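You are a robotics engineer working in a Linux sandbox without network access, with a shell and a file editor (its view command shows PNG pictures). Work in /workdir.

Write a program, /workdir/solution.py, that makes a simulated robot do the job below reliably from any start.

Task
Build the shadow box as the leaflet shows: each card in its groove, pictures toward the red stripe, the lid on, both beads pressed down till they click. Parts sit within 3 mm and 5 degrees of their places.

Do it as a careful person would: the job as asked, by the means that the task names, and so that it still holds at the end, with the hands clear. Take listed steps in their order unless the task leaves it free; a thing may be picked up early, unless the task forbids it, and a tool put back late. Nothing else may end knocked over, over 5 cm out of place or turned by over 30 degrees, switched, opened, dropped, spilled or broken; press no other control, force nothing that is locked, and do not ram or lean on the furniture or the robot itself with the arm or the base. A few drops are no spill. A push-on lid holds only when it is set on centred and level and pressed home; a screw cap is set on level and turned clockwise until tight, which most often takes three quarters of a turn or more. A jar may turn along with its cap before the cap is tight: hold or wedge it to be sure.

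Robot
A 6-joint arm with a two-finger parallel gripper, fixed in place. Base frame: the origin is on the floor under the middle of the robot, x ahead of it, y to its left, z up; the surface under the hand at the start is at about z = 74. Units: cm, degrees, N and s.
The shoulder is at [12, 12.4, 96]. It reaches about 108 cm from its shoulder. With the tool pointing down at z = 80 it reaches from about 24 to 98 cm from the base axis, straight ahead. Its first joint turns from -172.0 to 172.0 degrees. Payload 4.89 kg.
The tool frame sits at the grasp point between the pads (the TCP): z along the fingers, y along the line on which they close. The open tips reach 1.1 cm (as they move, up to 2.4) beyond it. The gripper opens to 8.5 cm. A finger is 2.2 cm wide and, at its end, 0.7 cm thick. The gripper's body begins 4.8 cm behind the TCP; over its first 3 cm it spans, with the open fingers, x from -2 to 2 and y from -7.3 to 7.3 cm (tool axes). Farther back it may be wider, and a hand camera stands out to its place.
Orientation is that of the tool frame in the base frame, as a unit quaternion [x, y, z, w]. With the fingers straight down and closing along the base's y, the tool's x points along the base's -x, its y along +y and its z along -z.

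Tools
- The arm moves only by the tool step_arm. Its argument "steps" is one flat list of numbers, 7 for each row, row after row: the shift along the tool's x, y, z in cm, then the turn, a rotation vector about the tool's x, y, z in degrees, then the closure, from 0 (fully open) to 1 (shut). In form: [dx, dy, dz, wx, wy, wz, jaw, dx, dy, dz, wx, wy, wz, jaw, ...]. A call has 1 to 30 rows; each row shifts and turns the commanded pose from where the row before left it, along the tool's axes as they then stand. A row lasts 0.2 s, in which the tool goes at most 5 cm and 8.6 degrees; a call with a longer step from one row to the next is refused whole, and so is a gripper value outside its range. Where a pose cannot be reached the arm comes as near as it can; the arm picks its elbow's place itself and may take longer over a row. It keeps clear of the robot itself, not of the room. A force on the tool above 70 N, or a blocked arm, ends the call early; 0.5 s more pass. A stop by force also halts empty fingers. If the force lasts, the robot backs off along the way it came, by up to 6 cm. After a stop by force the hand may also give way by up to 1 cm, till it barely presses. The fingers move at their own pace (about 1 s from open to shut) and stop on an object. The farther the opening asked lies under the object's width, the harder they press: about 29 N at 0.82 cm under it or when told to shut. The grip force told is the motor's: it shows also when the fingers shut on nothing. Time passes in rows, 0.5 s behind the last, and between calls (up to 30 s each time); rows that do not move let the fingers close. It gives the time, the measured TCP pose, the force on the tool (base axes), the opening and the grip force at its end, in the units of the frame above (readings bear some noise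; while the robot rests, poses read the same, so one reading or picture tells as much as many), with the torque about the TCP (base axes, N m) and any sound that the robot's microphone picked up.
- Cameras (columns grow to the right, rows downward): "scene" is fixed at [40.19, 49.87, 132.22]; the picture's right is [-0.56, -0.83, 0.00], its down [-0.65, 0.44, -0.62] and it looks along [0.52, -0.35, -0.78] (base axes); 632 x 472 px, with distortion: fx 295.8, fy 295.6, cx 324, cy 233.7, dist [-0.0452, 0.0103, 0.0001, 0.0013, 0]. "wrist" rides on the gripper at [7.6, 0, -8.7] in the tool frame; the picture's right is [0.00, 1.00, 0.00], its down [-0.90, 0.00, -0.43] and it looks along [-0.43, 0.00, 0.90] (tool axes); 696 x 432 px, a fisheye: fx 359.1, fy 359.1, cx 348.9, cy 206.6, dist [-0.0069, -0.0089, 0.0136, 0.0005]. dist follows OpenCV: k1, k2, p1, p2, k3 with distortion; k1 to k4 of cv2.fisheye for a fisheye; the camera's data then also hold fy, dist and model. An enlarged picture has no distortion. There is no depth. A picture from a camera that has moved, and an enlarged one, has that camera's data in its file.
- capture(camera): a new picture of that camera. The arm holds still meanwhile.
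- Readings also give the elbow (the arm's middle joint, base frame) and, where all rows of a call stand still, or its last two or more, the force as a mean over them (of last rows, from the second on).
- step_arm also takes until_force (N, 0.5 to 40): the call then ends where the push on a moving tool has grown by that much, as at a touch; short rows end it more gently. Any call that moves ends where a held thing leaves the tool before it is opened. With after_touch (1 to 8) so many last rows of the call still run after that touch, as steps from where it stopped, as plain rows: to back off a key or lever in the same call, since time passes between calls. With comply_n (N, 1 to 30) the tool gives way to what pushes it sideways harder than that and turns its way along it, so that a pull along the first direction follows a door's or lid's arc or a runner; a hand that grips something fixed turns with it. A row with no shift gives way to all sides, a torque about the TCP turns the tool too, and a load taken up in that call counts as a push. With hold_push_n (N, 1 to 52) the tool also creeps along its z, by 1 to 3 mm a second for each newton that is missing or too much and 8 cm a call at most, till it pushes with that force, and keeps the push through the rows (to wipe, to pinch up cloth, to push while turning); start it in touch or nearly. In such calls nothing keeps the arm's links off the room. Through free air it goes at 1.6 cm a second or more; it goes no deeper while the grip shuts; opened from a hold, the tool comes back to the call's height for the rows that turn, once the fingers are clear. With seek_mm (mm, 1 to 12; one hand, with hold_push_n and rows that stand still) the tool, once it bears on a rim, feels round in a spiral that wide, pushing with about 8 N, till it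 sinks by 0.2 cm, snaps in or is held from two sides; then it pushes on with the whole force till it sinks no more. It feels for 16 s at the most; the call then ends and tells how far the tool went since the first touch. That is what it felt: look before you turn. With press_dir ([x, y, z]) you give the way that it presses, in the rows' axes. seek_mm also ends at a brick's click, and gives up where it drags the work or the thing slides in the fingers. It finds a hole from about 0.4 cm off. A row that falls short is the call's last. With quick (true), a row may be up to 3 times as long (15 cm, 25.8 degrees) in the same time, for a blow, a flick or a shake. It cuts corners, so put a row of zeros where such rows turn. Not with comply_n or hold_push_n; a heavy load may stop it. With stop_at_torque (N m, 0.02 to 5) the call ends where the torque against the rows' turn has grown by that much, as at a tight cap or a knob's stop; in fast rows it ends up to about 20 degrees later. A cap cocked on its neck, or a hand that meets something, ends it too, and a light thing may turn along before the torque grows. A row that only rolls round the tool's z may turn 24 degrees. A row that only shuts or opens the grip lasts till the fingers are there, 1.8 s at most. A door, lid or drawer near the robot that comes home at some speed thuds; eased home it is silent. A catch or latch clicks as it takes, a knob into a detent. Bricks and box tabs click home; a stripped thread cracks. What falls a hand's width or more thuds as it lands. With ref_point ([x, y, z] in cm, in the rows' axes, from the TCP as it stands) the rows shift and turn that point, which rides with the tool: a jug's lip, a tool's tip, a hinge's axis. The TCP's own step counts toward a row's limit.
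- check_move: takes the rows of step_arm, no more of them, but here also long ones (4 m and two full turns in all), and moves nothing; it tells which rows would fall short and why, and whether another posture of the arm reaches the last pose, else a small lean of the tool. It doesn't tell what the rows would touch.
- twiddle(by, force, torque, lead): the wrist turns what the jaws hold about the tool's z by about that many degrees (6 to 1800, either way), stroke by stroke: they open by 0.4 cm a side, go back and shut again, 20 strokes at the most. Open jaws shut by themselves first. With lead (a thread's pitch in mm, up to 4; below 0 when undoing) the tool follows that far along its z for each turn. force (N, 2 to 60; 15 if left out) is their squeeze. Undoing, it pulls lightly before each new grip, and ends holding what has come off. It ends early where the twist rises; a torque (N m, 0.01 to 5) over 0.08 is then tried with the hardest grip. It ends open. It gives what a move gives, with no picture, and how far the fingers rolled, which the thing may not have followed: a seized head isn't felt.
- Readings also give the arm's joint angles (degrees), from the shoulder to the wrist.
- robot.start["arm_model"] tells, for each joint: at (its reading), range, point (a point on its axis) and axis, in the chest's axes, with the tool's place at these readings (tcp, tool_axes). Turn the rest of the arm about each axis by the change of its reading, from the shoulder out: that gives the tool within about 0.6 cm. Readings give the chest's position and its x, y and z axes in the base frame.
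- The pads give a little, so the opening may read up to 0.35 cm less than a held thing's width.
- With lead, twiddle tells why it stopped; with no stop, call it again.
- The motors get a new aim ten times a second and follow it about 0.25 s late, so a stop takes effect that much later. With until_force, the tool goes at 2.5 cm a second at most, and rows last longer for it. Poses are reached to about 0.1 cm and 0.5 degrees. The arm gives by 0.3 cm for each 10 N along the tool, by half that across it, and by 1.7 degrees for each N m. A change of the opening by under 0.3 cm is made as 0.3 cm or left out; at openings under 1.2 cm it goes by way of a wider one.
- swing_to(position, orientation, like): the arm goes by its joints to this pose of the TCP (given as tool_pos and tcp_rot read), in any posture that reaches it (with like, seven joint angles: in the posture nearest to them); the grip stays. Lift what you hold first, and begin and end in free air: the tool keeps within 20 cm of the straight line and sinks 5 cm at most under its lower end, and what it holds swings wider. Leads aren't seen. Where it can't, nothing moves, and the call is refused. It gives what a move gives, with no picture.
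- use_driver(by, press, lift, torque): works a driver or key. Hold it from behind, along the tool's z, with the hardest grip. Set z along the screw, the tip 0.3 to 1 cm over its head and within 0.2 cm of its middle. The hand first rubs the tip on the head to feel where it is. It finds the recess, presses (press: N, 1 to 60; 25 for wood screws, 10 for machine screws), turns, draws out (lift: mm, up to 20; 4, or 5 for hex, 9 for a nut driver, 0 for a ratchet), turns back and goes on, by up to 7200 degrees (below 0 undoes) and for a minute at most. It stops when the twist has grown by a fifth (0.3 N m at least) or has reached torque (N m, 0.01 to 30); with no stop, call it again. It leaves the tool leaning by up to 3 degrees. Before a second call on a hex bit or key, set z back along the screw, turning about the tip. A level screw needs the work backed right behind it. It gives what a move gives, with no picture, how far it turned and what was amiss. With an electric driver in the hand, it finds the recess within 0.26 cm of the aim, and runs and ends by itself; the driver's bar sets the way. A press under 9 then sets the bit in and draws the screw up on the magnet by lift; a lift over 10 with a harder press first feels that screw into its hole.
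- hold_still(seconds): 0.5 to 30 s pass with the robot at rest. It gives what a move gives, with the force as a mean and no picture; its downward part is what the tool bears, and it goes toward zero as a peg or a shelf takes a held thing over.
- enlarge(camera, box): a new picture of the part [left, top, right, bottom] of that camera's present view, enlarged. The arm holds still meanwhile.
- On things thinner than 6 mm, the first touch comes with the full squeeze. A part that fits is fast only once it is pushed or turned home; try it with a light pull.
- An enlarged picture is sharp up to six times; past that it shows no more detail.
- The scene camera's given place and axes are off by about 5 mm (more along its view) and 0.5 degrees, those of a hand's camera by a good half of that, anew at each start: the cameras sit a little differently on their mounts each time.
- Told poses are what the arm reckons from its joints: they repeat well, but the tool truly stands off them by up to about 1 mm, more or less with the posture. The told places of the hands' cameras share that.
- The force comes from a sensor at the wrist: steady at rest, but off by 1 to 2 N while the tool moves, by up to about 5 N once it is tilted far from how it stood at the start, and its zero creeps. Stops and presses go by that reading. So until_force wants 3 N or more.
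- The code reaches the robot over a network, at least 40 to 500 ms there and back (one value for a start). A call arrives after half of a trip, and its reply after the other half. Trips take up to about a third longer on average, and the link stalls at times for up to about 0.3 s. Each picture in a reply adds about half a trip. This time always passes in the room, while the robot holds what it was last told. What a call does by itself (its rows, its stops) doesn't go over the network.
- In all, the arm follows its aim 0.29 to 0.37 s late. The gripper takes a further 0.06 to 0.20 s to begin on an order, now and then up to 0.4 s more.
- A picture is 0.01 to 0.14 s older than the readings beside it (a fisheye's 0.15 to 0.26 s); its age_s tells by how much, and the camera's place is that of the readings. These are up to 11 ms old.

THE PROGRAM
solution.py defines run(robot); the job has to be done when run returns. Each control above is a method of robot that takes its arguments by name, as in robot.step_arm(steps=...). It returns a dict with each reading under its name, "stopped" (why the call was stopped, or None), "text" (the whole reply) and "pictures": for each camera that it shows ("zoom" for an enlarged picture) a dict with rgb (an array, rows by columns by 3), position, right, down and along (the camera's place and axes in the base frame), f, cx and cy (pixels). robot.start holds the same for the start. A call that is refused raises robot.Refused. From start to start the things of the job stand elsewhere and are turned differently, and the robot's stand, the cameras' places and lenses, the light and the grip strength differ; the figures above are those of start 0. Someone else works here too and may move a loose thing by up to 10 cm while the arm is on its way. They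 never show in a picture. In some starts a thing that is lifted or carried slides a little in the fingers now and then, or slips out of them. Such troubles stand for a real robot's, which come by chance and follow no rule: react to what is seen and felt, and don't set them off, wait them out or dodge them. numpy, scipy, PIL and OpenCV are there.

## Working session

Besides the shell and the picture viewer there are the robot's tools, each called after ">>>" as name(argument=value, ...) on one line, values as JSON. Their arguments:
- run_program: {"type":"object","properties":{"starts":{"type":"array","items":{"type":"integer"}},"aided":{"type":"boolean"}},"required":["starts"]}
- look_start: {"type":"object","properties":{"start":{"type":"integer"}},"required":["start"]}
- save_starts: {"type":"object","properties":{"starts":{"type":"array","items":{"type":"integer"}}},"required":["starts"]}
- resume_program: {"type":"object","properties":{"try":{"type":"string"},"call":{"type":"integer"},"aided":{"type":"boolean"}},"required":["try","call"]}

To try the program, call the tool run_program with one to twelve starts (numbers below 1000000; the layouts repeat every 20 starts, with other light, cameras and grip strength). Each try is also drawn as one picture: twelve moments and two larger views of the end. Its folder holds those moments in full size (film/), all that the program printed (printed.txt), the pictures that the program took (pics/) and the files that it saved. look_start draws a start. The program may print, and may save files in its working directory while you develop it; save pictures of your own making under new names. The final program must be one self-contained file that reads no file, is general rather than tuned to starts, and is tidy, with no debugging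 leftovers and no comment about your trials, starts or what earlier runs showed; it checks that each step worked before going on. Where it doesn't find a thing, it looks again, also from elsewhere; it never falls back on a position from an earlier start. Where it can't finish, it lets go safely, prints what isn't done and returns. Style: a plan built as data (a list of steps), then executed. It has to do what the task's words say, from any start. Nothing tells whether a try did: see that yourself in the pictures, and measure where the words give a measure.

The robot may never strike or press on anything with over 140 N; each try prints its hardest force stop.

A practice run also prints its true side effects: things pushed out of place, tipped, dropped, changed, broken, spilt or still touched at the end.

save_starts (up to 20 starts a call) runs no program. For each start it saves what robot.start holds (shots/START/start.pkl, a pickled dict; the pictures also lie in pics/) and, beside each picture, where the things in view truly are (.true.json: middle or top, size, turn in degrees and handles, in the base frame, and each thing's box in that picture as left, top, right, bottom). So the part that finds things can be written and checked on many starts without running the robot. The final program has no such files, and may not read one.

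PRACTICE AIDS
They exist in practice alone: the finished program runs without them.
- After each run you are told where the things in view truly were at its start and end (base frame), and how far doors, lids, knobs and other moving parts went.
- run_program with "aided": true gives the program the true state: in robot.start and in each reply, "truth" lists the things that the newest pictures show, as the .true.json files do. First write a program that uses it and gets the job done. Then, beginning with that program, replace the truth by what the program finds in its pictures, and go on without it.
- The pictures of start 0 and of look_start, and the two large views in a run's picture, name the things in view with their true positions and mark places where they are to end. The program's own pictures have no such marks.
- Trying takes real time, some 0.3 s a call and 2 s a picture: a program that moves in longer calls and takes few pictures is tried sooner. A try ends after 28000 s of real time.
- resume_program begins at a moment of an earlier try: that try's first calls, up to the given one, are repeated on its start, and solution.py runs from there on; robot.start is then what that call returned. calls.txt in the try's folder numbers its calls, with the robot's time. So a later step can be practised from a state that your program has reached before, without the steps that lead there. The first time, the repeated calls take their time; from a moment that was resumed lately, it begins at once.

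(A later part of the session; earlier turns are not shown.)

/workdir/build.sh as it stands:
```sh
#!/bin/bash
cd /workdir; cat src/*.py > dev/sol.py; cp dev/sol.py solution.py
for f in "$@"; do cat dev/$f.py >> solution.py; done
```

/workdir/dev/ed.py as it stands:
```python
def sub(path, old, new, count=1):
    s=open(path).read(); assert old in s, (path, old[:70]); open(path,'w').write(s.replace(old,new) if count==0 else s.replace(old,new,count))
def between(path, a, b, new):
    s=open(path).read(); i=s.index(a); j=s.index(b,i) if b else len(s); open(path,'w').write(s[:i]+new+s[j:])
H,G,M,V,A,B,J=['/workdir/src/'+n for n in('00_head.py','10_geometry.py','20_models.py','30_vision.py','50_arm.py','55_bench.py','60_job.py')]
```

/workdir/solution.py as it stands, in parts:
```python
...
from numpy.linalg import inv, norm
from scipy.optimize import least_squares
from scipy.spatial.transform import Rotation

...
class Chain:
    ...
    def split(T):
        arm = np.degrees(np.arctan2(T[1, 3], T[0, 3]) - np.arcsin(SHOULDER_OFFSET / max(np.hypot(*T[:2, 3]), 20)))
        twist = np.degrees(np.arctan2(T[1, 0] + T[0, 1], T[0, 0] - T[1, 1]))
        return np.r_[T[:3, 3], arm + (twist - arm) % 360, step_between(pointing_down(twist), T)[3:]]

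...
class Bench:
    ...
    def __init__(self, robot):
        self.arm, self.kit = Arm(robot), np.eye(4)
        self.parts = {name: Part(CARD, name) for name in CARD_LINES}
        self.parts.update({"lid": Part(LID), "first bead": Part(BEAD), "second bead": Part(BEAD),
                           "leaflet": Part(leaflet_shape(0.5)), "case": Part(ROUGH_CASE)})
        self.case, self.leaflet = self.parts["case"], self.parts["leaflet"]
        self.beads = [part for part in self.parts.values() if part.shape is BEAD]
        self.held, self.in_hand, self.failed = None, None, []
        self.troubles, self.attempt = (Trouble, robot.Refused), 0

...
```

>>> run_program(starts=[43,46,49,1053,1109], aided=true)

```text
start 43: the program ran to its end; ended at 793 s after 361 calls; force stops 0; side effects: none; picture: runs/032_start43/film.png
truly, at the start (base frame, cm): yellow sunset card middle [66.5, 57.0, 80.1], turned -90.0 degrees; purple hill card middle [66.5, 10.0, 80.1], turned -90.0 degrees; red town card middle [57.5, 49.0, 80.1], turned -90.0 degrees; green tree card middle [57.5, 10.0, 80.1], turned -90.0 degrees; blue river card middle [48.5, 46.0, 80.1], turned -90.0 degrees; cream arch card middle [48.5, 10.0, 80.1], turned -90.0 degrees; slotted lid middle [59.0, -16.1, 76.5], turned -107.0 degrees; red end bead middle [66.3, 33.2, 76.1], turned 81.0 degrees; grooved case middle [55.0, 28.0, 81.8], turned -90.0 degrees; shadow box project board middle [58.0, 28.0, 75.7], turned -90.0 degrees; shadow box leaflet middle [84.3, 24.8, 87.3], turned -96.0 degrees
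truly, at the end (base frame, cm): yellow sunset card middle [59.8, 27.9, 81.7], turned -90.0 degrees; purple hill card middle [57.8, 28.1, 81.7], turned -90.0 degrees; red town card middle [55.9, 27.9, 81.7], turned -90.0 degrees; green tree card middle [54.0, 28.1, 81.7], turned -90.0 degrees; blue river card middle [52.1, 28.0, 81.7], turned -90.0 degrees; cream arch card middle [50.2, 28.1, 81.7], turned -90.0 degrees; slotted lid middle [55.0, 28.1, 88.4], turned 90.0 degrees; red end bead middle [55.0, 20.7, 88.5], turned 89.0 degrees; red end bead middle [55.0, 35.3, 88.5], turned -129.0 degrees; grooved case middle [55.0, 28.0, 81.8], turned -90.0 degrees; shadow box project board middle [58.0, 28.0, 75.7], turned -90.0 degrees; shadow box leaflet middle [84.3, 24.8, 87.3], turned -96.0 degrees
The shadow box is built.

start 46: the program ran to its end; ended at 628 s after 323 calls; force stops 0; side effects: none; picture: runs/032_start46/film.png
truly, at the start (base frame, cm): yellow sunset card middle [66.5, 52.0, 80.1], turned -90.0 degrees; purple hill card middle [66.5, 5.0, 80.1], turned -90.0 degrees; red town card middle [57.5, 44.0, 80.1], turned -90.0 degrees; green tree card middle [57.5, 5.0, 80.1], turned -90.0 degrees; blue river card middle [48.5, 41.0, 80.1], turned -90.0 degrees; cream arch card middle [48.5, 5.0, 80.1], turned -90.0 degrees; slotted lid middle [57.1, -11.1, 76.6], turned -17.0 degrees; red end bead middle [63.2, 37.3, 76.1], turned -140.0 degrees; red end bead middle [52.4, 47.4, 76.1], turned 151.0 degrees; grooved case middle [55.0, 23.0, 81.8], turned -90.0 degrees; shadow box project board middle [58.0, 23.0, 75.7], turned -90.0 degrees
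truly, at the end (base frame, cm): yellow sunset card middle [59.8, 23.0, 81.7], turned -90.0 degrees; purple hill card middle [57.8, 23.0, 81.7], turned -90.0 degrees; red town card middle [55.9, 22.9, 81.7], turned -90.0 degrees; green tree card middle [54.0, 22.9, 81.7], turned -90.0 degrees; blue river card middle [52.1, 23.0, 81.7], turned -90.0 degrees; cream arch card middle [50.3, 23.0, 81.7], turned -90.0 degrees; slotted lid middle [55.0, 23.1, 88.4], turned -90.0 degrees; red end bead middle [55.0, 30.3, 88.5], turned -5.0 degrees; red end bead middle [55.0, 15.7, 88.5], turned -29.0 degrees; grooved case middle [55.0, 23.0, 81.8], turned -90.0 degrees; shadow box project board middle [58.0, 23.0, 75.7], turned -90.0 degrees; shadow box leaflet middle [85.1, 28.7, 87.3], turned -87.0 degrees
The shadow box is built.

start 49: the program ran to its end; ended at 636 s after 353 calls; force stops 0; side effects: none; picture: runs/032_start49/film.png
truly, at the start (base frame, cm): yellow sunset card middle [87.3, -20.9, 80.1], turned -135.0 degrees; purple hill card middle [54.1, -54.1, 80.1], turned -135.0 degrees; red town card middle [75.3, -20.2, 80.1], turned -135.0 degrees; green tree card middle [47.7, -47.7, 80.1], turned -135.0 degrees; blue river card middle [66.8, -15.9, 80.1], turned -135.0 degrees; cream arch card middle [41.4, -41.4, 80.1], turned -135.0 degrees; slotted lid middle [38.0, -61.0, 76.6], turned -45.0 degrees; red end bead middle [83.7, -14.7, 76.1], turned 123.0 degrees; red end bead middle [59.9, -18.9, 76.1], turned -19.0 degrees; grooved case middle [58.7, -33.2, 81.8], turned -135.0 degrees
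truly, at the end (base frame, cm): yellow sunset card middle [62.0, -36.6, 81.7], turned -135.0 degrees; purple hill card middle [60.7, -35.1, 81.7], turned -135.0 degrees; red town card middle [59.4, -33.8, 81.7], turned -135.0 degrees; green tree card middle [58.0, -32.6, 81.7], turned -135.0 degrees; blue river card middle [56.6, -31.2, 81.7], turned -135.0 degrees; cream arch card middle [55.3, -29.9, 81.7], turned -134.0 degrees; slotted lid middle [58.7, -33.2, 88.4], turned -135.0 degrees; red end bead middle [63.8, -28.0, 88.5], turned -102.0 degrees; red end bead middle [53.6, -38.4, 88.5], turned -18.0 degrees; grooved case middle [58.7, -33.2, 81.8], turned -135.0 degrees; shadow box project board middle [60.8, -35.4, 75.7], turned -135.0 degrees; shadow box leaflet middle [72.5, -62.7, 87.3], turned -140.0 degrees
The shadow box is built.

start 1053: the program ran to its end; ended at 886 s after 377 calls; force stops 0; side effects: none; picture: runs/032_start1053/film.png
truly, at the start (base frame, cm): yellow sunset card middle [87.3, -20.9, 80.1], turned -135.0 degrees; purple hill card middle [54.1, -54.1, 80.1], turned -135.0 degrees; red town card middle [75.3, -20.2, 80.1], turned -135.0 degrees; green tree card middle [47.7, -47.7, 80.1], turned -135.0 degrees; blue river card middle [66.8, -15.9, 80.1], turned -135.0 degrees; cream arch card middle [41.4, -41.4, 80.1], turned -135.0 degrees; slotted lid middle [33.2, -64.5, 76.6], turned 115.0 degrees; red end bead middle [69.2, -17.3, 76.1], turned -71.0 degrees; red end bead middle [51.4, -18.6, 75.0], turned -126.0 degrees
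truly, at the end (base frame, cm): yellow sunset card middle [62.2, -36.5, 81.7], turned -135.0 degrees; purple hill card middle [60.8, -35.1, 81.7], turned -135.0 degrees; red town card middle [59.5, -33.8, 81.7], turned -135.0 degrees; green tree card middle [58.1, -32.5, 81.7], turned -135.0 degrees; blue river card middle [56.8, -31.1, 81.7], turned -135.0 degrees; cream arch card middle [55.4, -29.9, 81.7], turned -135.0 degrees; slotted lid middle [58.8, -33.1, 88.4], turned -134.0 degrees; red end bead middle [53.7, -38.4, 88.5], turned 64.0 degrees; red end bead middle [63.9, -28.0, 88.5], turned 41.0 degrees; grooved case middle [58.8, -33.2, 81.8], turned -135.0 degrees; shadow box project board middle [60.8, -35.4, 75.7], turned -135.0 degrees; shadow box leaflet middle [81.6, -54.8, 87.3], turned -134.0 degrees
The shadow box is built.

start 1109: the program ran to its end; ended at 704 s after 333 calls; force stops 0; side effects: none; picture: runs/032_start1109/film.png
truly, at the start (base frame, cm): yellow sunset card middle [87.3, -20.9, 80.1], turned -135.0 degrees; purple hill card middle [54.1, -54.1, 80.1], turned -135.0 degrees; red town card middle [75.3, -20.2, 80.1], turned -135.0 degrees; green tree card middle [47.7, -47.7, 80.1], turned -135.0 degrees; blue river card middle [66.8, -15.9, 80.1], turned -135.0 degrees; cream arch card middle [41.4, -41.4, 80.1], turned -135.0 degrees; slotted lid middle [38.0, -61.0, 76.6], turned -45.0 degrees; red end bead middle [83.7, -14.7, 76.1], turned 123.0 degrees; red end bead middle [59.9, -18.9, 76.1], turned -19.0 degrees
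truly, at the end (base frame, cm): yellow sunset card middle [62.1, -36.6, 81.7], turned -135.0 degrees; purple hill card middle [60.7, -35.1, 81.7], turned -135.0 degrees; red town card middle [59.5, -33.8, 81.7], turned -135.0 degrees; green tree card middle [58.0, -32.5, 81.7], turned -135.0 degrees; blue river card middle [56.6, -31.2, 81.7], turned -135.0 degrees; cream arch card middle [55.3, -29.8, 81.7], turned -134.0 degrees; slotted lid middle [58.7, -33.2, 88.4], turned -135.0 degrees; red end bead middle [63.9, -28.0, 88.5], turned -78.0 degrees; red end bead middle [53.6, -38.4, 88.5], turned -18.0 degrees; grooved case middle [58.7, -33.2, 81.8], turned -135.0 degrees; shadow box project board middle [60.8, -35.4, 75.7], turned -135.0 degrees; shadow box leaflet middle [72.5, -62.7, 87.3], turned -140.0 degrees
first bead: it isn't where it was
The shadow box is built.
```

```bash
cd /workdir && mkdir -p old/v32 && cp src/*.py old/v32/ && ./build.sh && sed -n '/^def tinted/,$p' src/30_vision.py; grep -n "truth\|open(\|pickle\|DEBUG\|import os" solution.py; python -m pyflakes solution.py 2>&1 | head; wc -l solution.py
```

```text
def tinted(view, uv, looks):
    """Which pixel places have the tint of one of the looks."""
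    log = view.sample(uv)
    tints = (log - log[..., 1:2])[..., ::2]
    alike = [norm(tints - look[:2], axis=-1) < 0.04 + 0.3 * norm(look) for look in looks]
    return np.any(alike, axis=0) & view.plain(uv)


def straight_edges(view, looks):
    """The rays to both ends of the long straight edges in an enlarged picture that have these looks on a side."""
    layers = [np.clip((view.log[..., c] - 3) * 97, 0, 255).astype(np.uint8) for c in (0, 2)]
    found = [cv2.createLineSegmentDetector().detect(layer)[0] for layer in layers]
    ends = np.vstack([np.zeros((1, 1, 4))] + [f for f in found if f is not None]).reshape(-1, 2, 2)
    along, aside = np.linspace(ends[:, 0], ends[:, 1], 9, axis=1), unit(np.diff(ends, axis=1))[..., ::-1] * (-4, 4)
    rays = view.rays(ends[np.any([tinted(view, along + s * aside, looks).mean(1) > 0.5 for s in (1, -1)], axis=0)])
    return rays[norm(rays[:, 0] - rays[:, 1], axis=1) > 0.05]


def edges_in_space(views, looks, known):
    """The end points of such edges on which the views agree, and which lie on none of the known solids."""
    found = [np.zeros((0, 2, 3))]
    for (first, a), (second, b) in permutations([(view, straight_edges(view, looks)) for view in views], 2):
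        planes = unit(np.cross(b[:, 0], b[:, 1]))
        ranges = (planes @ (second.eye - first.eye)) / (a @ planes.T + 1e-9)
        ends = (first.eye + ranges[..., None] * a[:, :, None]).transpose(0, 2, 1, 3)
        toward = unit(ends.mean(2) - second.eye)
        fits = np.all((ends[..., 2] > TABLE_Z - 0.3) & (ends[..., 2] < TABLE_Z + 26), axis=2)
        fits &= norm(toward - unit(b.sum(1)), axis=2) < 0.5 * norm(b[:, 0] - b[:, 1], axis=1)
        found.append(ends[fits & (norm(ends[:, :, 0] - ends[:, :, 1], axis=2) < 18)])
    ends = np.vstack(found)
    points = np.linspace(ends[:, 0], ends[:, 1], 9, axis=1)
    free = np.median(distance_to(known, points), axis=1) > 0.2
    ends, points = ends[free], points[free]
    if not len(ends):
        return ends
    agreed = sum(view.agreement(points[:, :-1], points[:, 1:], 0.1).mean(1) for view in views) / len(views)
    return ends[np.argsort(-agreed * norm(ends[:, 0] - ends[:, 1], axis=1) ** 0.3)[:200]]


def fit_plate(views, shape, half, guess, ground, known):
    """The pose of a flat thing near a guess, and the support. A weak fit is also tried swung about each edge."""
    spread, cover = [0.3, 0.3, 0.3, 2, 2, 2], ground + known
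    fits = [search_pose(views, shape, guess, spread, 0.25, cover)]
    if 0.3 < fits[0][1] < 0.75:
        for side, angle in product((0, 90, 180, 270), range(-36, 37, 6)):
            swung = fits[0][0] @ edge_of(half, side) @ spin("y", angle) @ inv(edge_of(half, side))
            if distance_to(ground, carry(swung, shape.points)).min() > -0.4:
                fits.append(fit_pose(views, shape, swung, spread, (6, 4, 2), cover))
    return max(fits, key=score_of)


def find_plates(views, shape, half, looks, ground, known):
    """Fits (pose, support, likeness) of a flat thing of this half size and these looks, clear of the known solids."""
    def likeness(pose):
        return max(look_score(views, pose @ shift(z=face), half, sides, known) for sides in {looks, looks[::-1]})

    def clear(poses):
        gaps = distance_to(known, carry_all(poses, rim.points))
        return (gaps.min(1) > -0.7) & (np.median(gaps, axis=1) > 0.15)

    poses, face = [], shape.points[:, 2].max()
    for ends, (along, across) in product(edges_in_space(views, looks, known), (half, half[::-1])):
        for a, b in (ends, ends[::-1]):
            x = unit(b - a)
            y = unit(np.cross((0.01, 0.02, 1), x))
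            rolls = nudges(np.outer(np.arange(0, 360, 6), (0, 0, 0, 1, 0, 0)))
            middle = shift(along, across) @ spin("z", 0 if along == half[0] else 90)
            poses.append(framed([x, y, np.cross(x, y)], a) @ rolls @ middle)
    if not poses:
        return []
    poses = np.vstack(poses)
    poses[poses[:, 2, 2] < 0] @= spin("x", 180)
    rim = Shape.of([block(-half[0], half[0], -half[1], half[1], 0, 1e-3)], 1.5)
    poses = poses[distance_to(ground, carry_all(poses, rim.points[:4])).min(1) > -0.6]
    score = sum(scores(view, rim.points[4:], rim.tangents[4:], poses, 0.25) for view in views)
    poses, score = poses[np.argsort(-score)[:8000]], -np.sort(-score)[:8000]
    border = carry_all(poses, rim.points[4:] * 0.92)
    score += sum(tinted(view, view.pixels(border), looks).mean(1) for view in views)
    poses = poses[np.argsort(-score)[:1500]]
    poses, fits = poses[clear(poses)], []
    for _ in range(60):
        if not len(poses) or len(fits) > 7 or any(support * alike > 0.75 for _, support, alike in fits):
            break
        guess = poses[0] @ shift(z=-face)
        parallel = np.abs(np.sum(poses[:, :3, :3] * guess[:3, :3], axis=1)).min(1) > 0.99
        poses = poses[~parallel | (norm((poses - poses[0])[:, :3, 3], axis=1) > 0.9)]
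        if likeness(guess) > 0.2:
            pose, support = search_pose(views, shape, guess, [0.3, 0.3, 0.3, 2, 2, 2], 0.25, ground + known)
            fits += [(pose, support, min(2 * likeness(pose), 1))] if clear(pose[None])[0] else []
    return fits


def mark_score(views, name, pose, cover):
    """How well the lines of this card's window or print show at the pose."""
    marks, total = CARD_MARKS[name], [0.0] * 10
    for view in views:
        points = carry(pose, marks.points)
        seen = view.sees(points, moved_solids(pose, marks.solids) + cover)
        if seen.any() and abs(unit(view.eye - pose[:3, 3]) @ pose[:3, 2]) > 0.3:
            ahead = carry(pose, marks.points + 0.01 * marks.tangents)
            total += view.agreement(points[seen, None], ahead[seen, None], 0.08).ravel().tolist()
    return np.mean(total)


def look_score(views, pose, half, looks, cover):
    """The share of a flat thing's border that has the looks of its face and back; less where little of it shows."""
    x, y = np.subtract(half, 0.45)
    border, alike, total = carry(pose, Shape.of([block(-x, x, -y, y, 0, 1e-3)], 0.6).points), 0.0, 0.4
    for view in views:
        uv, facing = view.pixels(border), unit(view.eye - pose[:3, 3]) @ pose[:3, 2]
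        seen = view.sees(border, cover) & view.plain(uv)
        if abs(facing) > 0.25 and seen.sum() > 20:
            log, look = view.sample(uv[None, seen])[0], looks[int(facing < 0)]
            tints = (log - log[:, 1:2])[:, ::2]
            shown = np.insert(tints, 2, 2 * np.median(norm(np.diff(tints, axis=0), axis=1)), axis=1)
            alike += abs(facing) * np.sum(norm(shown - look, axis=1) < 0.05 + 0.3 * norm(look)) / len(border)
            total += abs(facing) * seen.mean()
    return alike / total


def knob_vote(view, pose, cover):
    """Above zero where a knob shows just as this pose of the lid has it, below where it fails to."""
    rim = KNOB.outline(view, pose)
    seen = view.sees(carry(pose, rim.points), moved_solids(pose, LID.solids[:-1]) + cover)
    return seen.any() and seen.mean() * (scores(view, rim.points[seen], rim.tangents[seen], pose[None], 0.06)[0] - 0.25)


def edge_end(view, end, onward, reach, sharp):
    """The ray to where the edge of a card seen edge on ends: to the first sharp step within reach of `end`, or None."""
    uv, ahead = view.pixels([end, end + 0.01 * onward])
    along = unit(ahead - uv) * view.scale(end)
    middle = uv + np.outer(np.linspace(-reach, reach, 140), along)
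    strip = view.sample(middle + np.linspace(-0.05, 0.05, 5)[:, None, None] * along[::-1] * (-1, 1)).mean(0)
    strip = cv2.blur(strip, (1, 5))
    step = norm(strip[8:] - strip[:-8], axis=1)
    first = np.argmax(step > sharp)
    return view.rays(middle[4 + first + step[first:first + 8].argmax()]) if step[first] > sharp else None


def sight_held_card(view, pose):
    """The pose of a card that may have slid and swung in the fingers, as far as the two ends of its edge tell it."""
    high, wide = CARD_HALF
    tool, outward = view.tool, pose[:3, 1] * np.sign(carry(inv(pose), view.eye)[1])
    seen = view.sees(carry(pose, CARD.points), moved_solids(pose, CARD.solids))
    beside = pose @ nudges(np.outer(np.linspace(-0.15, 0.15, 21), np.eye(6)[2]))
    aside = (beside[scores(view, CARD.points[seen], CARD.tangents[seen], beside, 0.02).argmax()] - pose)[:3, 3]
    ray = edge_end(view, carry(tool, (PAD_HALF, 0, TIP - 1.5)) + aside, -outward, 0.9, 0.27)
    if ray is not None:
        entry = view.eye + ray * (PAD_HALF - carry(inv(tool), view.eye)[0]) / (ray @ tool[:3, 0])
        pose = pose @ shift(carry(inv(pose), entry)[0] - high)
    grip, corner = tool @ shift(z=TIP - 1), carry(pose, (-high, 0, 0)) + wide * outward
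    ray = edge_end(view, corner + aside, -pose[:3, 0], 1.7, 0.11)
    if ray is None:
        return pose
    normal = np.cross(ray, tool[:3, 1])
    swing = (view.eye - corner) @ normal / (np.cross(tool[:3, 1], corner - grip[:3, 3]) @ normal)
    return grip @ spin("y", np.degrees(swing)) @ inv(grip) @ pose


def spot_beads(view, solids):
    """The rough places of round red things of a bead's size that rest on the solids."""
    red, places = (redness(view.log) > BEAD_REDNESS).astype(np.uint8), []
    for outline in cv2.findContours(red, cv2.RETR_EXTERNAL, cv2.CHAIN_APPROX_NONE)[0]:
        middle, radius = cv2.minEnclosingCircle(outline)
        if len(outline) > 25 and cv2.contourArea(cv2.convexHull(outline)) > 1.8 * radius ** 2:
            ray = view.rays([middle])
            place = view.eye + ray[0] * (min(first_hit(view.eye, ray, solids)[0], 200) - BEAD_RADIUS / abs(ray[0, 2]))
            if 0.75 < radius / view.scale(place) / BEAD_RADIUS < 1.7:
                places.append(place)
    return places


def crossing(eyes, points):
    """Where the lines of sight from the eyes through the points come closest together."""
    rays = unit(np.subtract(points, eyes))
    across = np.eye(3) - rays[:, :, None] * rays[:, None]
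    return np.linalg.solve(across.sum(0), np.einsum("nij,nj->i", across, eyes))


def hole_vote(view, pose):
    """Above zero where a dark hole shows just as this pose of the bead has it, below where it fails to."""
    if unit(pose[:3, 3] - view.eye) @ pose[:3, 2] < 0.3:
        return 0.0
    rings = np.array([ring(0, 0, BEAD_PROFILE[0][0], radius)[:, 0] for radius in (0.2, 0.6)])
    inside, around = view.sample(view.pixels(carry(pose, rings)))[..., 0]
    return np.clip(around - inside, 0, 0.4).mean() - 0.12


def sight_bead(view, guess, known):
    """The pose of a bead near a guess, and the support. Of its place, the `known` axes give its distance."""
    pose, support = search_pose([view], BEAD, guess, [0.2, 0.2, 0.3, 0.01, 0.01, 0.01], 0.1)
    ray, gap = pose[:3, 3] - view.eye, (guess - pose)[:3, 3]
    return shift(*ray * (ray[known] @ gap[known]) / (ray[known] @ ray[known])) @ pose, support


def fit_bead(views, place, cover):
    """The pose of a bead near a place, in whichever way it rests, and the support."""
    lens, spread, fits = views[0].lens, [0.3, 0.3, 0.3, 15, 15, 1] + [0.06] * 2 * len(views), []
    for guess in (shift(*place) @ rest for rest in BEAD_RESTS):
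        x, support = fit_edges(views, BEAD, lambda x: guess @ nudge(x), np.zeros(len(spread)), spread, (14, 9, 6, 4, 3),
                               cover, lens_of=lambda x, i: lens + np.pad(x[6 + 2 * i:8 + 2 * i], (0, 5)))
        fits.append((guess @ nudge(x), support, sum(hole_vote(view, guess @ nudge(x)) for view in views)))
    return max(fits, key=lambda fit: fit[1] + 0.5 * fit[2])[:2]


python3.13: No module named pyflakes
1723 solution.py
```

```bash
cd /workdir && python - <<'E'
import ast,re,collections
s=open('solution.py').read(); t=ast.parse(s)
names=[]
for n in ast.walk(t):
    if isinstance(n,(ast.FunctionDef,ast.ClassDef)): names.append(n.name)
for n in t.body:
    if isinstance(n,ast.Assign):
        names+=[x.id for tg in n.targets for x in ast.walk(tg) if isinstance(x,ast.Name)]
    if isinstance(n,(ast.Import,ast.ImportFrom)): names+=[a.asname or a.name for a in n.names]
print('unused:',[n for n in set(names) if len(re.findall(r'\b'+n+r'\b',s))<2])
print([l for l in s.split('\n') if l.strip().startswith('#')])
print('triple blanks:',len(re.findall(r'\n\n\n\n',s)))
for m in re.finditer(r'^# -{10,}.*$',s,re.M): print(repr(s[m.start()-4:m.start()]),m.group()[-30:])
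E
python -m pycodestyle --max-line-length=120 solution.py 2>&1 | head
```

```text
unused: ['least_squares']
["# The leaflet's steps. Grooves count from the back; pegs are left (1) and right (-1).", "# ---------------------------------------------------------------- the kit's and the hand's measures", "# Looks: the logarithms of red and of blue over green, less those of the board's wood, and how speckled a thing is.", '# What tells the cards apart: the lines of their windows or prints, as (to the left, above the foot).', '# ---------------------------------------------------------------- poses and shapes', '# ---------------------------------------------------------------- pictures', '# ---------------------------------------------------------------- the arm', '# ---------------------------------------------------------------- the place of work', "# Sides to look from, as the hand's heading in the kit's frame and its lean.", '# Goes at a tight place: steps back and to the left, and a swing between the pads in degrees.', "# A way to take a part, in the part's frame: the tool's pose as the fingers shut, where its approach starts,", '# its pose once the part has settled in the grip, and (in the base frame) poses that the part may be put down in.', '# ---------------------------------------------------------------- the job', '    # ---- finding the parts', '    # ---- the cards', '    # ---- the lid', '    # ---- the beads', '    # ---- running the plan']
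triple blanks: 0
'12\n\n'  kit's and the hand's measures
'"\n\n\n' ------------- poses and shapes
']\n\n\n' --------------------- pictures
']\n\n\n' ---------------------- the arm
')\n\n\n' ------------ the place of work
')\n\n\n' ---------------------- the job
python3.13: No module named pycodestyle
```

```bash
cd /workdir && PYTHONPATH=dev:$PYTHONPATH python - <<'E'
from ed import *
sub(H,'from scipy.optimize import least_squares\n','')
sub(B,'(Trouble, robot.Refused), 0','(Trouble, robot.Refused, np.linalg.LinAlgError), 0')
E
./build.sh && awk 'length>120' solution.py; python -c "import solution; print('ok')"; cp src/*.py old/v32/; tail -12 solution.py; md5sum solution.py
```

```text
ok
                return True
        return False


def run(robot):
    job = Job(robot)
    left = list(dropwhile(lambda step: job.carry_out(*step), PLAN))
    job.withdraw()
    for action, name, *_ in left:
        print(f"not done: {action.replace('_', ' ')} ({name})")
    if not left:
        print("The shadow box is built.")
050de5a7f46e111142f49e3f4af56265  solution.py
```

>>> run_program(starts=[50,51,52,53,54,55,56,57,58,59])

```text
start 50: the program ran to its end; ended at 671 s after 344 calls; force stops 0; side effects: none; picture: runs/033_start50/film.png
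truly, at the start (base frame, cm): yellow sunset card middle [66.5, 62.0, 80.1], turned -90.0 degrees; purple hill card middle [66.5, 15.0, 80.1], turned -90.0 degrees; red town card middle [57.5, 54.0, 80.1], turned -90.0 degrees; green tree card middle [57.5, 15.0, 80.1], turned -90.0 degrees; blue river card middle [48.5, 51.0, 80.1], turned -90.0 degrees; cream arch card middle [48.5, 15.0, 80.1], turned -90.0 degrees; slotted lid middle [63.1, -7.3, 76.6], turned -97.0 degrees; red end bead middle [69.2, 59.7, 76.1], turned -103.0 degrees; red end bead middle [53.0, 44.3, 76.1], turned -63.0 degrees; grooved case middle [55.0, 33.0, 81.8], turned -90.0 degrees; shadow box project board middle [58.0, 33.0, 75.7], turned -90.0 degrees
truly, at the end (base frame, cm): yellow sunset card middle [59.8, 33.0, 81.7], turned -90.0 degrees; purple hill card middle [57.8, 32.9, 81.7], turned -90.0 degrees; red town card middle [55.9, 33.0, 81.7], turned -90.0 degrees; green tree card middle [54.0, 33.1, 81.7], turned -90.0 degrees; blue river card middle [52.1, 33.0, 81.7], turned -90.0 degrees; cream arch card middle [50.2, 32.9, 81.7], turned -90.0 degrees; slotted lid middle [55.0, 32.9, 88.4], turned 90.0 degrees; red end bead middle [54.9, 25.7, 88.5], turned 75.0 degrees; red end bead middle [55.0, 40.3, 88.5], turned 73.0 degrees; grooved case middle [55.0, 33.0, 81.8], turned -90.0 degrees; shadow box project board middle [58.0, 33.0, 75.7], turned -90.0 degrees; shadow box leaflet middle [86.9, 42.9, 87.3], turned -89.0 degrees
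The shadow box is built.

start 51: the program ran to its end; ended at 723 s after 321 calls; force stops 0; side effects: none; picture: runs/033_start51/film.png
truly, at the start (base frame, cm): yellow sunset card middle [66.5, 62.0, 80.1], turned -90.0 degrees; purple hill card middle [66.5, 15.0, 80.1], turned -90.0 degrees; red town card middle [57.5, 54.0, 80.1], turned -90.0 degrees; green tree card middle [57.5, 15.0, 80.1], turned -90.0 degrees; blue river card middle [48.5, 51.0, 80.1], turned -90.0 degrees; cream arch card middle [48.5, 15.0, 80.1], turned -90.0 degrees; slotted lid middle [59.4, -10.1, 76.5], turned 0.0 degrees; red end bead middle [62.7, 65.5, 76.1], turned -55.0 degrees; red end bead middle [46.2, 60.2, 76.1], turned -125.0 degrees
truly, at the end (base frame, cm): yellow sunset card middle [59.7, 33.1, 81.7], turned -90.0 degrees; purple hill card middle [57.8, 33.1, 81.7], turned -90.0 degrees; red town card middle [55.9, 33.1, 81.7], turned -90.0 degrees; green tree card middle [54.0, 33.0, 81.7], turned -90.0 degrees; blue river card middle [52.1, 33.1, 81.7], turned -90.0 degrees; cream arch card middle [50.2, 33.0, 81.7], turned -90.0 degrees; slotted lid middle [55.0, 33.1, 88.4], turned 90.0 degrees; red end bead middle [55.0, 40.4, 88.5], turned 125.0 degrees; red end bead middle [55.0, 25.8, 88.5], turned 54.0 degrees; grooved case middle [55.0, 33.1, 81.8], turned -90.0 degrees; shadow box project board middle [58.0, 33.0, 75.7], turned -90.0 degrees; shadow box leaflet middle [85.2, 27.1, 87.3], turned -94.0 degrees
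The shadow box is built.

start 52: the program ran to its end; ended at 616 s after 336 calls; force stops 0; side effects: none; picture: runs/033_start52/film.png
truly, at the start (base frame, cm): yellow sunset card middle [76.5, 27.0, 80.1], turned -90.0 degrees; purple hill card middle [76.5, -20.0, 80.1], turned -90.0 degrees; red town card middle [67.5, 19.0, 80.1], turned -90.0 degrees; green tree card middle [67.5, -20.0, 80.1], turned -90.0 degrees; blue river card middle [58.5, 16.0, 80.1], turned -90.0 degrees; cream arch card middle [58.5, -20.0, 80.1], turned -90.0 degrees; slotted lid middle [75.2, -43.1, 76.6], turned 135.0 degrees; red end bead middle [64.5, 30.0, 76.1], turned 45.0 degrees; grooved case middle [65.0, -2.0, 81.8], turned -90.0 degrees
truly, at the end (base frame, cm): yellow sunset card middle [69.8, -1.9, 81.7], turned -90.0 degrees; purple hill card middle [67.8, -1.9, 81.7], turned -90.0 degrees; red town card middle [65.9, -1.9, 81.7], turned -90.0 degrees; green tree card middle [64.0, -1.9, 81.7], turned -90.0 degrees; blue river card middle [62.1, -2.0, 81.7], turned -90.0 degrees; cream arch card middle [60.3, -2.0, 81.7], turned -90.0 degrees; slotted lid middle [65.0, -2.0, 88.4], turned 90.0 degrees; red end bead middle [65.0, 5.3, 88.5], turned -138.0 degrees; red end bead middle [65.0, -9.3, 88.5], turned 85.0 degrees; grooved case middle [65.0, -2.0, 81.8], turned -90.0 degrees; shadow box project board middle [68.0, -2.0, 75.7], turned -90.0 degrees; shadow box leaflet middle [92.5, -6.8, 87.3], turned -91.0 degrees
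The shadow box is built.

start 53: the program ran to its end; ended at 865 s after 389 calls; force stops 0; side effects: none; picture: runs/033_start53/film.png
truly, at the start (base frame, cm): yellow sunset card middle [87.3, -20.9, 80.1], turned -135.0 degrees; purple hill card middle [54.1, -54.1, 80.1], turned -135.0 degrees; red town card middle [75.3, -20.2, 80.1], turned -135.0 degrees; green tree card middle [47.7, -47.7, 80.1], turned -135.0 degrees; blue river card middle [66.8, -15.9, 80.1], turned -135.0 degrees; cream arch card middle [41.4, -41.4, 80.1], turned -135.0 degrees; slotted lid middle [33.2, -64.5, 76.6], turned 115.0 degrees; red end bead middle [69.2, -17.3, 76.1], turned -71.0 degrees; red end bead middle [51.4, -18.6, 75.0], turned -127.0 degrees
truly, at the end (base frame, cm): yellow sunset card middle [61.9, -36.6, 81.7], turned -136.0 degrees; purple hill card middle [60.6, -35.2, 81.7], turned -136.0 degrees; red town card middle [59.3, -33.9, 81.7], turned -136.0 degrees; green tree card middle [57.9, -32.5, 81.7], turned -136.0 degrees; blue river card middle [56.5, -31.2, 81.7], turned -136.0 degrees; cream arch card middle [55.2, -29.9, 81.7], turned -136.0 degrees; slotted lid middle [58.7, -33.2, 88.4], turned -136.0 degrees; red end bead middle [53.4, -38.4, 88.5], turned 60.0 degrees; red end bead middle [63.8, -28.1, 88.5], turned 29.0 degrees; grooved case middle [58.6, -33.3, 81.8], turned -136.0 degrees; shadow box project board middle [60.8, -35.3, 75.7], turned -135.0 degrees; shadow box leaflet middle [81.6, -54.8, 87.3], turned -134.0 degrees
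The shadow box is built.

start 54: the program ran to its end; ended at 635 s after 354 calls; force stops 0; side effects: none; picture: runs/033_start54/film.png
truly, at the start (base frame, cm): yellow sunset card middle [66.5, 57.0, 80.1], turned -90.0 degrees; purple hill card middle [66.5, 10.0, 80.1], turned -90.0 degrees; red town card middle [57.5, 49.0, 80.1], turned -90.0 degrees; green tree card middle [57.5, 10.0, 80.1], turned -90.0 degrees; blue river card middle [48.5, 46.0, 80.1], turned -90.0 degrees; cream arch card middle [48.5, 10.0, 80.1], turned -90.0 degrees; slotted lid middle [57.5, -8.4, 76.6], turned 29.0 degrees; red end bead middle [53.3, 49.0, 76.1], turned -88.0 degrees; red end bead middle [64.3, 39.2, 76.1], turned -8.0 degrees; grooved case middle [55.0, 28.0, 81.8], turned -90.0 degrees; shadow box leaflet middle [87.2, 24.5, 87.3], turned -90.0 degrees; shadow box project board middle [58.0, 28.0, 75.7], turned -90.0 degrees
truly, at the end (base frame, cm): yellow sunset card middle [59.8, 27.9, 81.7], turned -90.0 degrees; purple hill card middle [57.8, 28.0, 81.7], turned -90.0 degrees; red town card middle [55.9, 28.0, 81.7], turned -90.0 degrees; green tree card middle [54.0, 28.0, 81.7], turned -90.0 degrees; blue river card middle [52.1, 28.0, 81.7], turned -90.0 degrees; cream arch card middle [50.3, 27.9, 81.7], turned -90.0 degrees; slotted lid middle [55.0, 28.0, 88.4], turned -90.0 degrees; red end bead middle [55.0, 20.7, 88.5], turned 91.0 degrees; red end bead middle [55.0, 35.3, 88.5], turned 174.0 degrees; grooved case middle [55.0, 28.0, 81.8], turned -90.0 degrees; shadow box project board middle [58.0, 28.0, 75.7], turned -90.0 degrees; shadow box leaflet middle [87.2, 24.5, 87.3], turned -90.0 degrees
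The shadow box is built.

start 55: the program ran to its end; ended at 618 s after 320 calls; force stops 0; side effects: none; picture: runs/033_start55/film.png
truly, at the start (base frame, cm): yellow sunset card middle [66.5, 62.0, 80.1], turned -90.0 degrees; purple hill card middle [66.5, 15.0, 80.1], turned -90.0 degrees; red town card middle [57.5, 54.0, 80.1], turned -90.0 degrees; green tree card middle [57.5, 15.0, 80.1], turned -90.0 degrees; blue river card middle [48.5, 51.0, 80.1], turned -90.0 degrees; cream arch card middle [48.5, 15.0, 80.1], turned -90.0 degrees; slotted lid middle [64.5, -5.4, 76.6], turned 139.0 degrees; red end bead middle [56.3, 44.6, 76.1], turned -152.0 degrees; red end bead middle [45.8, 52.4, 76.1], turned 42.0 degrees; grooved case middle [55.0, 33.0, 81.8], turned -90.0 degrees; shadow box project board middle [58.0, 33.0, 75.7], turned -90.0 degrees
truly, at the end (base frame, cm): yellow sunset card middle [59.8, 33.1, 81.7], turned -90.0 degrees; purple hill card middle [57.8, 33.1, 81.7], turned -90.0 degrees; red town card middle [56.0, 33.0, 81.7], turned -90.0 degrees; green tree card middle [54.1, 33.0, 81.7], turned -90.0 degrees; blue river card middle [52.1, 33.1, 81.7], turned -90.0 degrees; cream arch card middle [50.3, 33.1, 81.7], turned -90.0 degrees; slotted lid middle [55.1, 33.0, 88.4], turned -90.0 degrees; red end bead middle [55.0, 40.4, 88.5], turned -16.0 degrees; red end bead middle [55.1, 25.8, 88.5], turned -138.0 degrees; grooved case middle [55.1, 33.1, 81.8], turned -90.0 degrees; shadow box project board middle [58.0, 33.0, 75.7], turned -90.0 degrees; shadow box leaflet middle [85.5, 38.9, 87.3], turned -87.0 degrees
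The shadow box is built.

start 56: the program ran to its end; ended at 759 s after 404 calls; force stops 0; side effects: none; picture: runs/033_start56/film.png
truly, at the start (base frame, cm): yellow sunset card middle [76.5, 52.0, 80.1], turned -90.0 degrees; purple hill card middle [76.5, 5.0, 80.1], turned -90.0 degrees; red town card middle [67.5, 44.0, 80.1], turned -90.0 degrees; green tree card middle [67.5, 5.0, 80.1], turned -90.0 degrees; blue river card middle [58.5, 41.0, 80.1], turned -90.0 degrees; cream arch card middle [58.5, 5.0, 80.1], turned -90.0 degrees; slotted lid middle [72.1, -19.2, 76.6], turned -116.0 degrees; red end bead middle [72.4, 38.0, 76.1], turned -138.0 degrees; grooved case middle [65.0, 23.0, 81.8], turned -90.0 degrees
truly, at the end (base frame, cm): yellow sunset card middle [69.8, 23.1, 81.7], turned -90.0 degrees; purple hill card middle [67.8, 23.1, 81.7], turned -90.0 degrees; red town card middle [65.9, 23.1, 81.7], turned -90.0 degrees; green tree card middle [64.0, 23.0, 81.7], turned -90.0 degrees; blue river card middle [62.1, 23.0, 81.7], turned -90.0 degrees; cream arch card middle [60.2, 23.0, 81.7], turned -90.0 degrees; slotted lid middle [64.9, 23.1, 88.4], turned 90.0 degrees; red end bead middle [65.1, 15.7, 88.5], turned -167.0 degrees; red end bead middle [65.0, 30.3, 88.5], turned 11.0 degrees; grooved case middle [65.0, 23.0, 81.8], turned -90.0 degrees; shadow box project board middle [68.0, 23.0, 75.7], turned -90.0 degrees; shadow box leaflet middle [95.3, 27.2, 87.3], turned -87.0 degrees
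The shadow box is built.

start 57: the program ran to its end; ended at 715 s after 342 calls; force stops 0; side effects: none; picture: runs/033_start57/film.png
truly, at the start (base frame, cm): yellow sunset card middle [66.5, 67.0, 80.1], turned -90.0 degrees; purple hill card middle [66.5, 20.0, 80.1], turned -90.0 degrees; red town card middle [57.5, 59.0, 80.1], turned -90.0 degrees; green tree card middle [57.5, 20.0, 80.1], turned -90.0 degrees; blue river card middle [48.5, 56.0, 80.1], turned -90.0 degrees; cream arch card middle [48.5, 20.0, 80.1], turned -90.0 degrees; slotted lid middle [56.9, -2.3, 76.6], turned -103.0 degrees; red end bead middle [47.8, 67.3, 76.1], turned -136.0 degrees; red end bead middle [43.8, 48.5, 74.9], turned 85.0 degrees
truly, at the end (base frame, cm): yellow sunset card middle [59.8, 38.0, 81.7], turned -90.0 degrees; purple hill card middle [57.8, 38.0, 81.7], turned -90.0 degrees; red town card middle [55.9, 38.0, 81.7], turned -90.0 degrees; green tree card middle [54.0, 37.9, 81.7], turned -90.0 degrees; blue river card middle [52.1, 38.0, 81.7], turned -90.0 degrees; cream arch card middle [50.3, 38.1, 81.7], turned -90.0 degrees; slotted lid middle [55.0, 38.1, 88.4], turned 90.0 degrees; red end bead middle [55.0, 45.3, 88.5], turned 43.0 degrees; red end bead middle [55.0, 30.7, 88.5], turned 167.0 degrees; grooved case middle [55.0, 38.0, 81.8], turned -90.0 degrees; shadow box project board middle [58.0, 38.0, 75.7], turned -90.0 degrees; shadow box leaflet middle [84.1, 31.8, 87.3], turned -92.0 degrees
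The shadow box is built.

start 58: the program ran to its end; ended at 997 s after 502 calls; force stops 0; side effects: none; picture: runs/033_start58/film.png
truly, at the start (base frame, cm): yellow sunset card middle [66.5, 47.0, 80.1], turned -90.0 degrees; purple hill card middle [66.5, 0.0, 80.1], turned -90.0 degrees; red town card middle [57.5, 39.0, 80.1], turned -90.0 degrees; green tree card middle [57.5, 0.0, 80.1], turned -90.0 degrees; blue river card middle [48.5, 36.0, 80.1], turned -90.0 degrees; cream arch card middle [48.5, 0.0, 80.1], turned -90.0 degrees; slotted lid middle [63.5, -21.6, 76.6], turned -37.0 degrees; red end bead middle [55.3, 29.7, 76.1], turned -144.0 degrees; red end bead middle [63.2, 48.2, 76.1], turned 131.0 degrees; grooved case middle [55.0, 18.0, 81.8], turned -90.0 degrees; shadow box project board middle [58.0, 18.0, 75.7], turned -90.0 degrees; shadow box leaflet middle [83.3, 28.3, 87.3], turned -91.0 degrees
truly, at the end (base frame, cm): yellow sunset card middle [59.7, 18.1, 81.7], turned -90.0 degrees; purple hill card middle [57.8, 18.1, 81.7], turned -90.0 degrees; red town card middle [55.9, 18.1, 81.7], turned -90.0 degrees; green tree card middle [54.1, 18.0, 81.7], turned -90.0 degrees; blue river card middle [52.1, 18.0, 81.7], turned -90.0 degrees; cream arch card middle [50.3, 18.0, 81.7], turned -90.0 degrees; slotted lid middle [55.0, 18.1, 88.4], turned 90.0 degrees; red end bead middle [55.0, 10.8, 88.5], turned 11.0 degrees; red end bead middle [55.0, 25.4, 88.5], turned -48.0 degrees; grooved case middle [55.0, 18.1, 81.8], turned -90.0 degrees; shadow box project board middle [58.0, 18.0, 75.7], turned -90.0 degrees; shadow box leaflet middle [83.3, 28.3, 87.3], turned -91.0 degrees
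second bead: it slipped out of the fingers
The shadow box is built.

start 59: the program ran to its end; ended at 847 s after 425 calls; force stops 0; side effects: none; picture: runs/033_start59/film.png
truly, at the start (base frame, cm): yellow sunset card middle [66.5, 57.0, 80.1], turned -90.0 degrees; purple hill card middle [66.5, 10.0, 80.1], turned -90.0 degrees; red town card middle [57.5, 49.0, 80.1], turned -90.0 degrees; green tree card middle [57.5, 10.0, 80.1], turned -90.0 degrees; blue river card middle [48.5, 46.0, 80.1], turned -90.0 degrees; cream arch card middle [48.5, 10.0, 80.1], turned -90.0 degrees; slotted lid middle [65.2, -8.1, 76.6], turned 58.0 degrees; red end bead middle [47.1, 60.2, 76.1], turned 142.0 degrees; red end bead middle [40.3, 49.7, 75.0], turned -54.0 degrees; grooved case middle [55.0, 28.0, 81.8], turned -90.0 degrees; shadow box project board middle [58.0, 28.0, 75.7], turned -90.0 degrees; shadow box leaflet middle [85.1, 37.5, 87.3], turned -88.0 degrees
truly, at the end (base frame, cm): yellow sunset card middle [59.8, 28.0, 81.7], turned -90.0 degrees; purple hill card middle [57.8, 28.0, 81.7], turned -90.0 degrees; red town card middle [55.9, 27.9, 81.7], turned -90.0 degrees; green tree card middle [54.0, 27.9, 81.7], turned -90.0 degrees; blue river card middle [52.1, 28.0, 81.7], turned -90.0 degrees; cream arch card middle [50.3, 28.1, 81.7], turned -90.0 degrees; slotted lid middle [54.9, 28.0, 88.4], turned -90.0 degrees; red end bead middle [55.0, 35.3, 88.5], turned -38.0 degrees; red end bead middle [55.0, 20.7, 88.5], turned -40.0 degrees; grooved case middle [55.0, 28.0, 81.8], turned -90.0 degrees; shadow box project board middle [58.0, 28.0, 75.7], turned -90.0 degrees; shadow box leaflet middle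 [85.1, 37.5, 87.3], turned -88.0 degrees
yellow sunset card: it slipped out of the fingers
blue river card: it slipped out of the fingers
cream arch card: it slipped out of the fingers
The shadow box is built.
```

View /workdir/runs/033_start59/film.png

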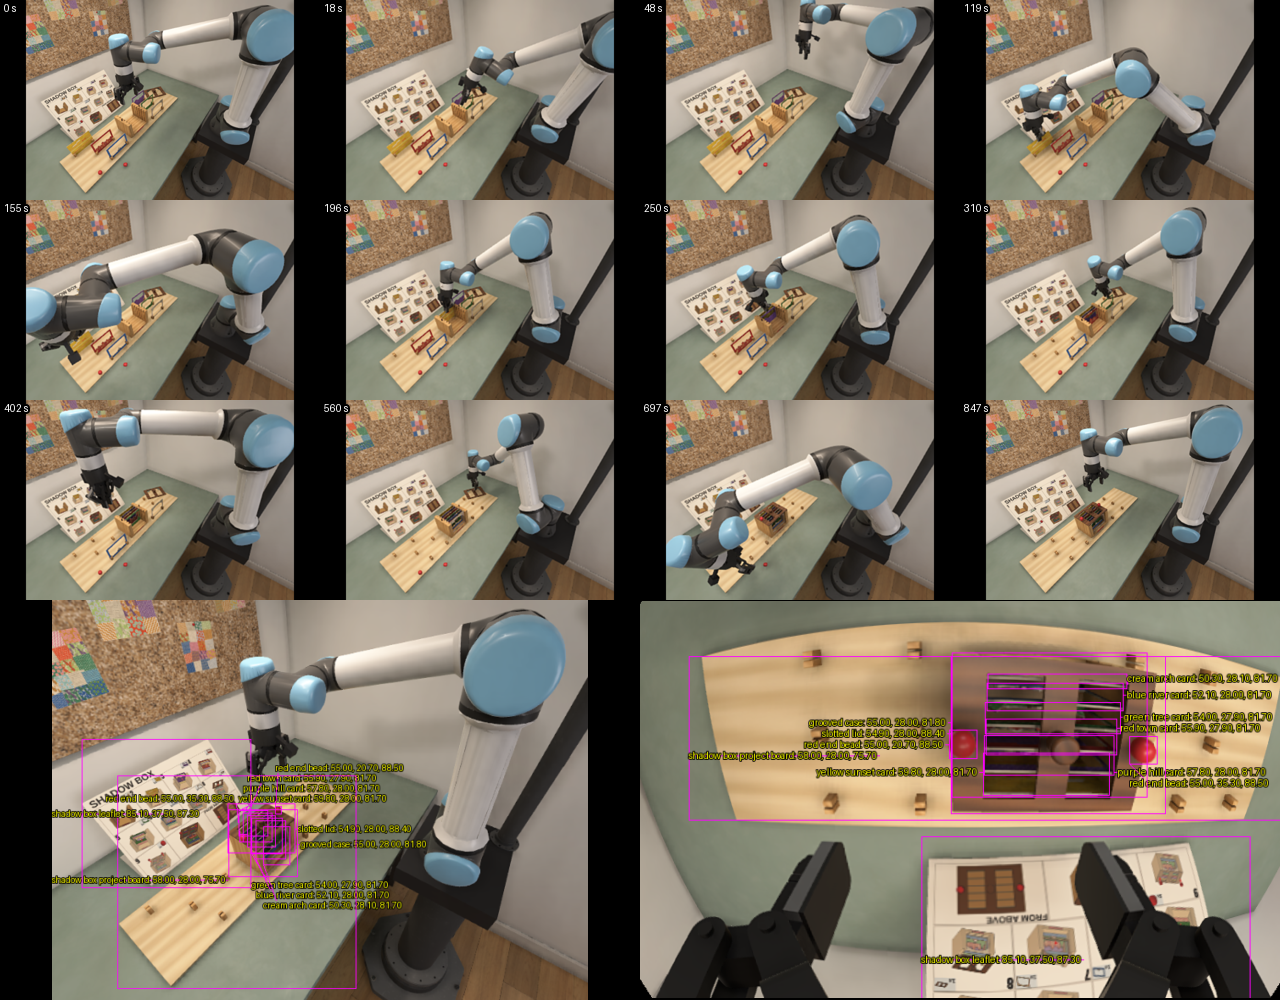

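```bash
cd /workdir; ls runs/033_start59/film
```

```text
00_0s.png
01_18s.png
02_48s.png
03_119s.png
04_155s.png
05_196s.png
06_250s.png
07_310s.png
08_402s.png
09_560s.png
10_697s.png
11_847s.png
```

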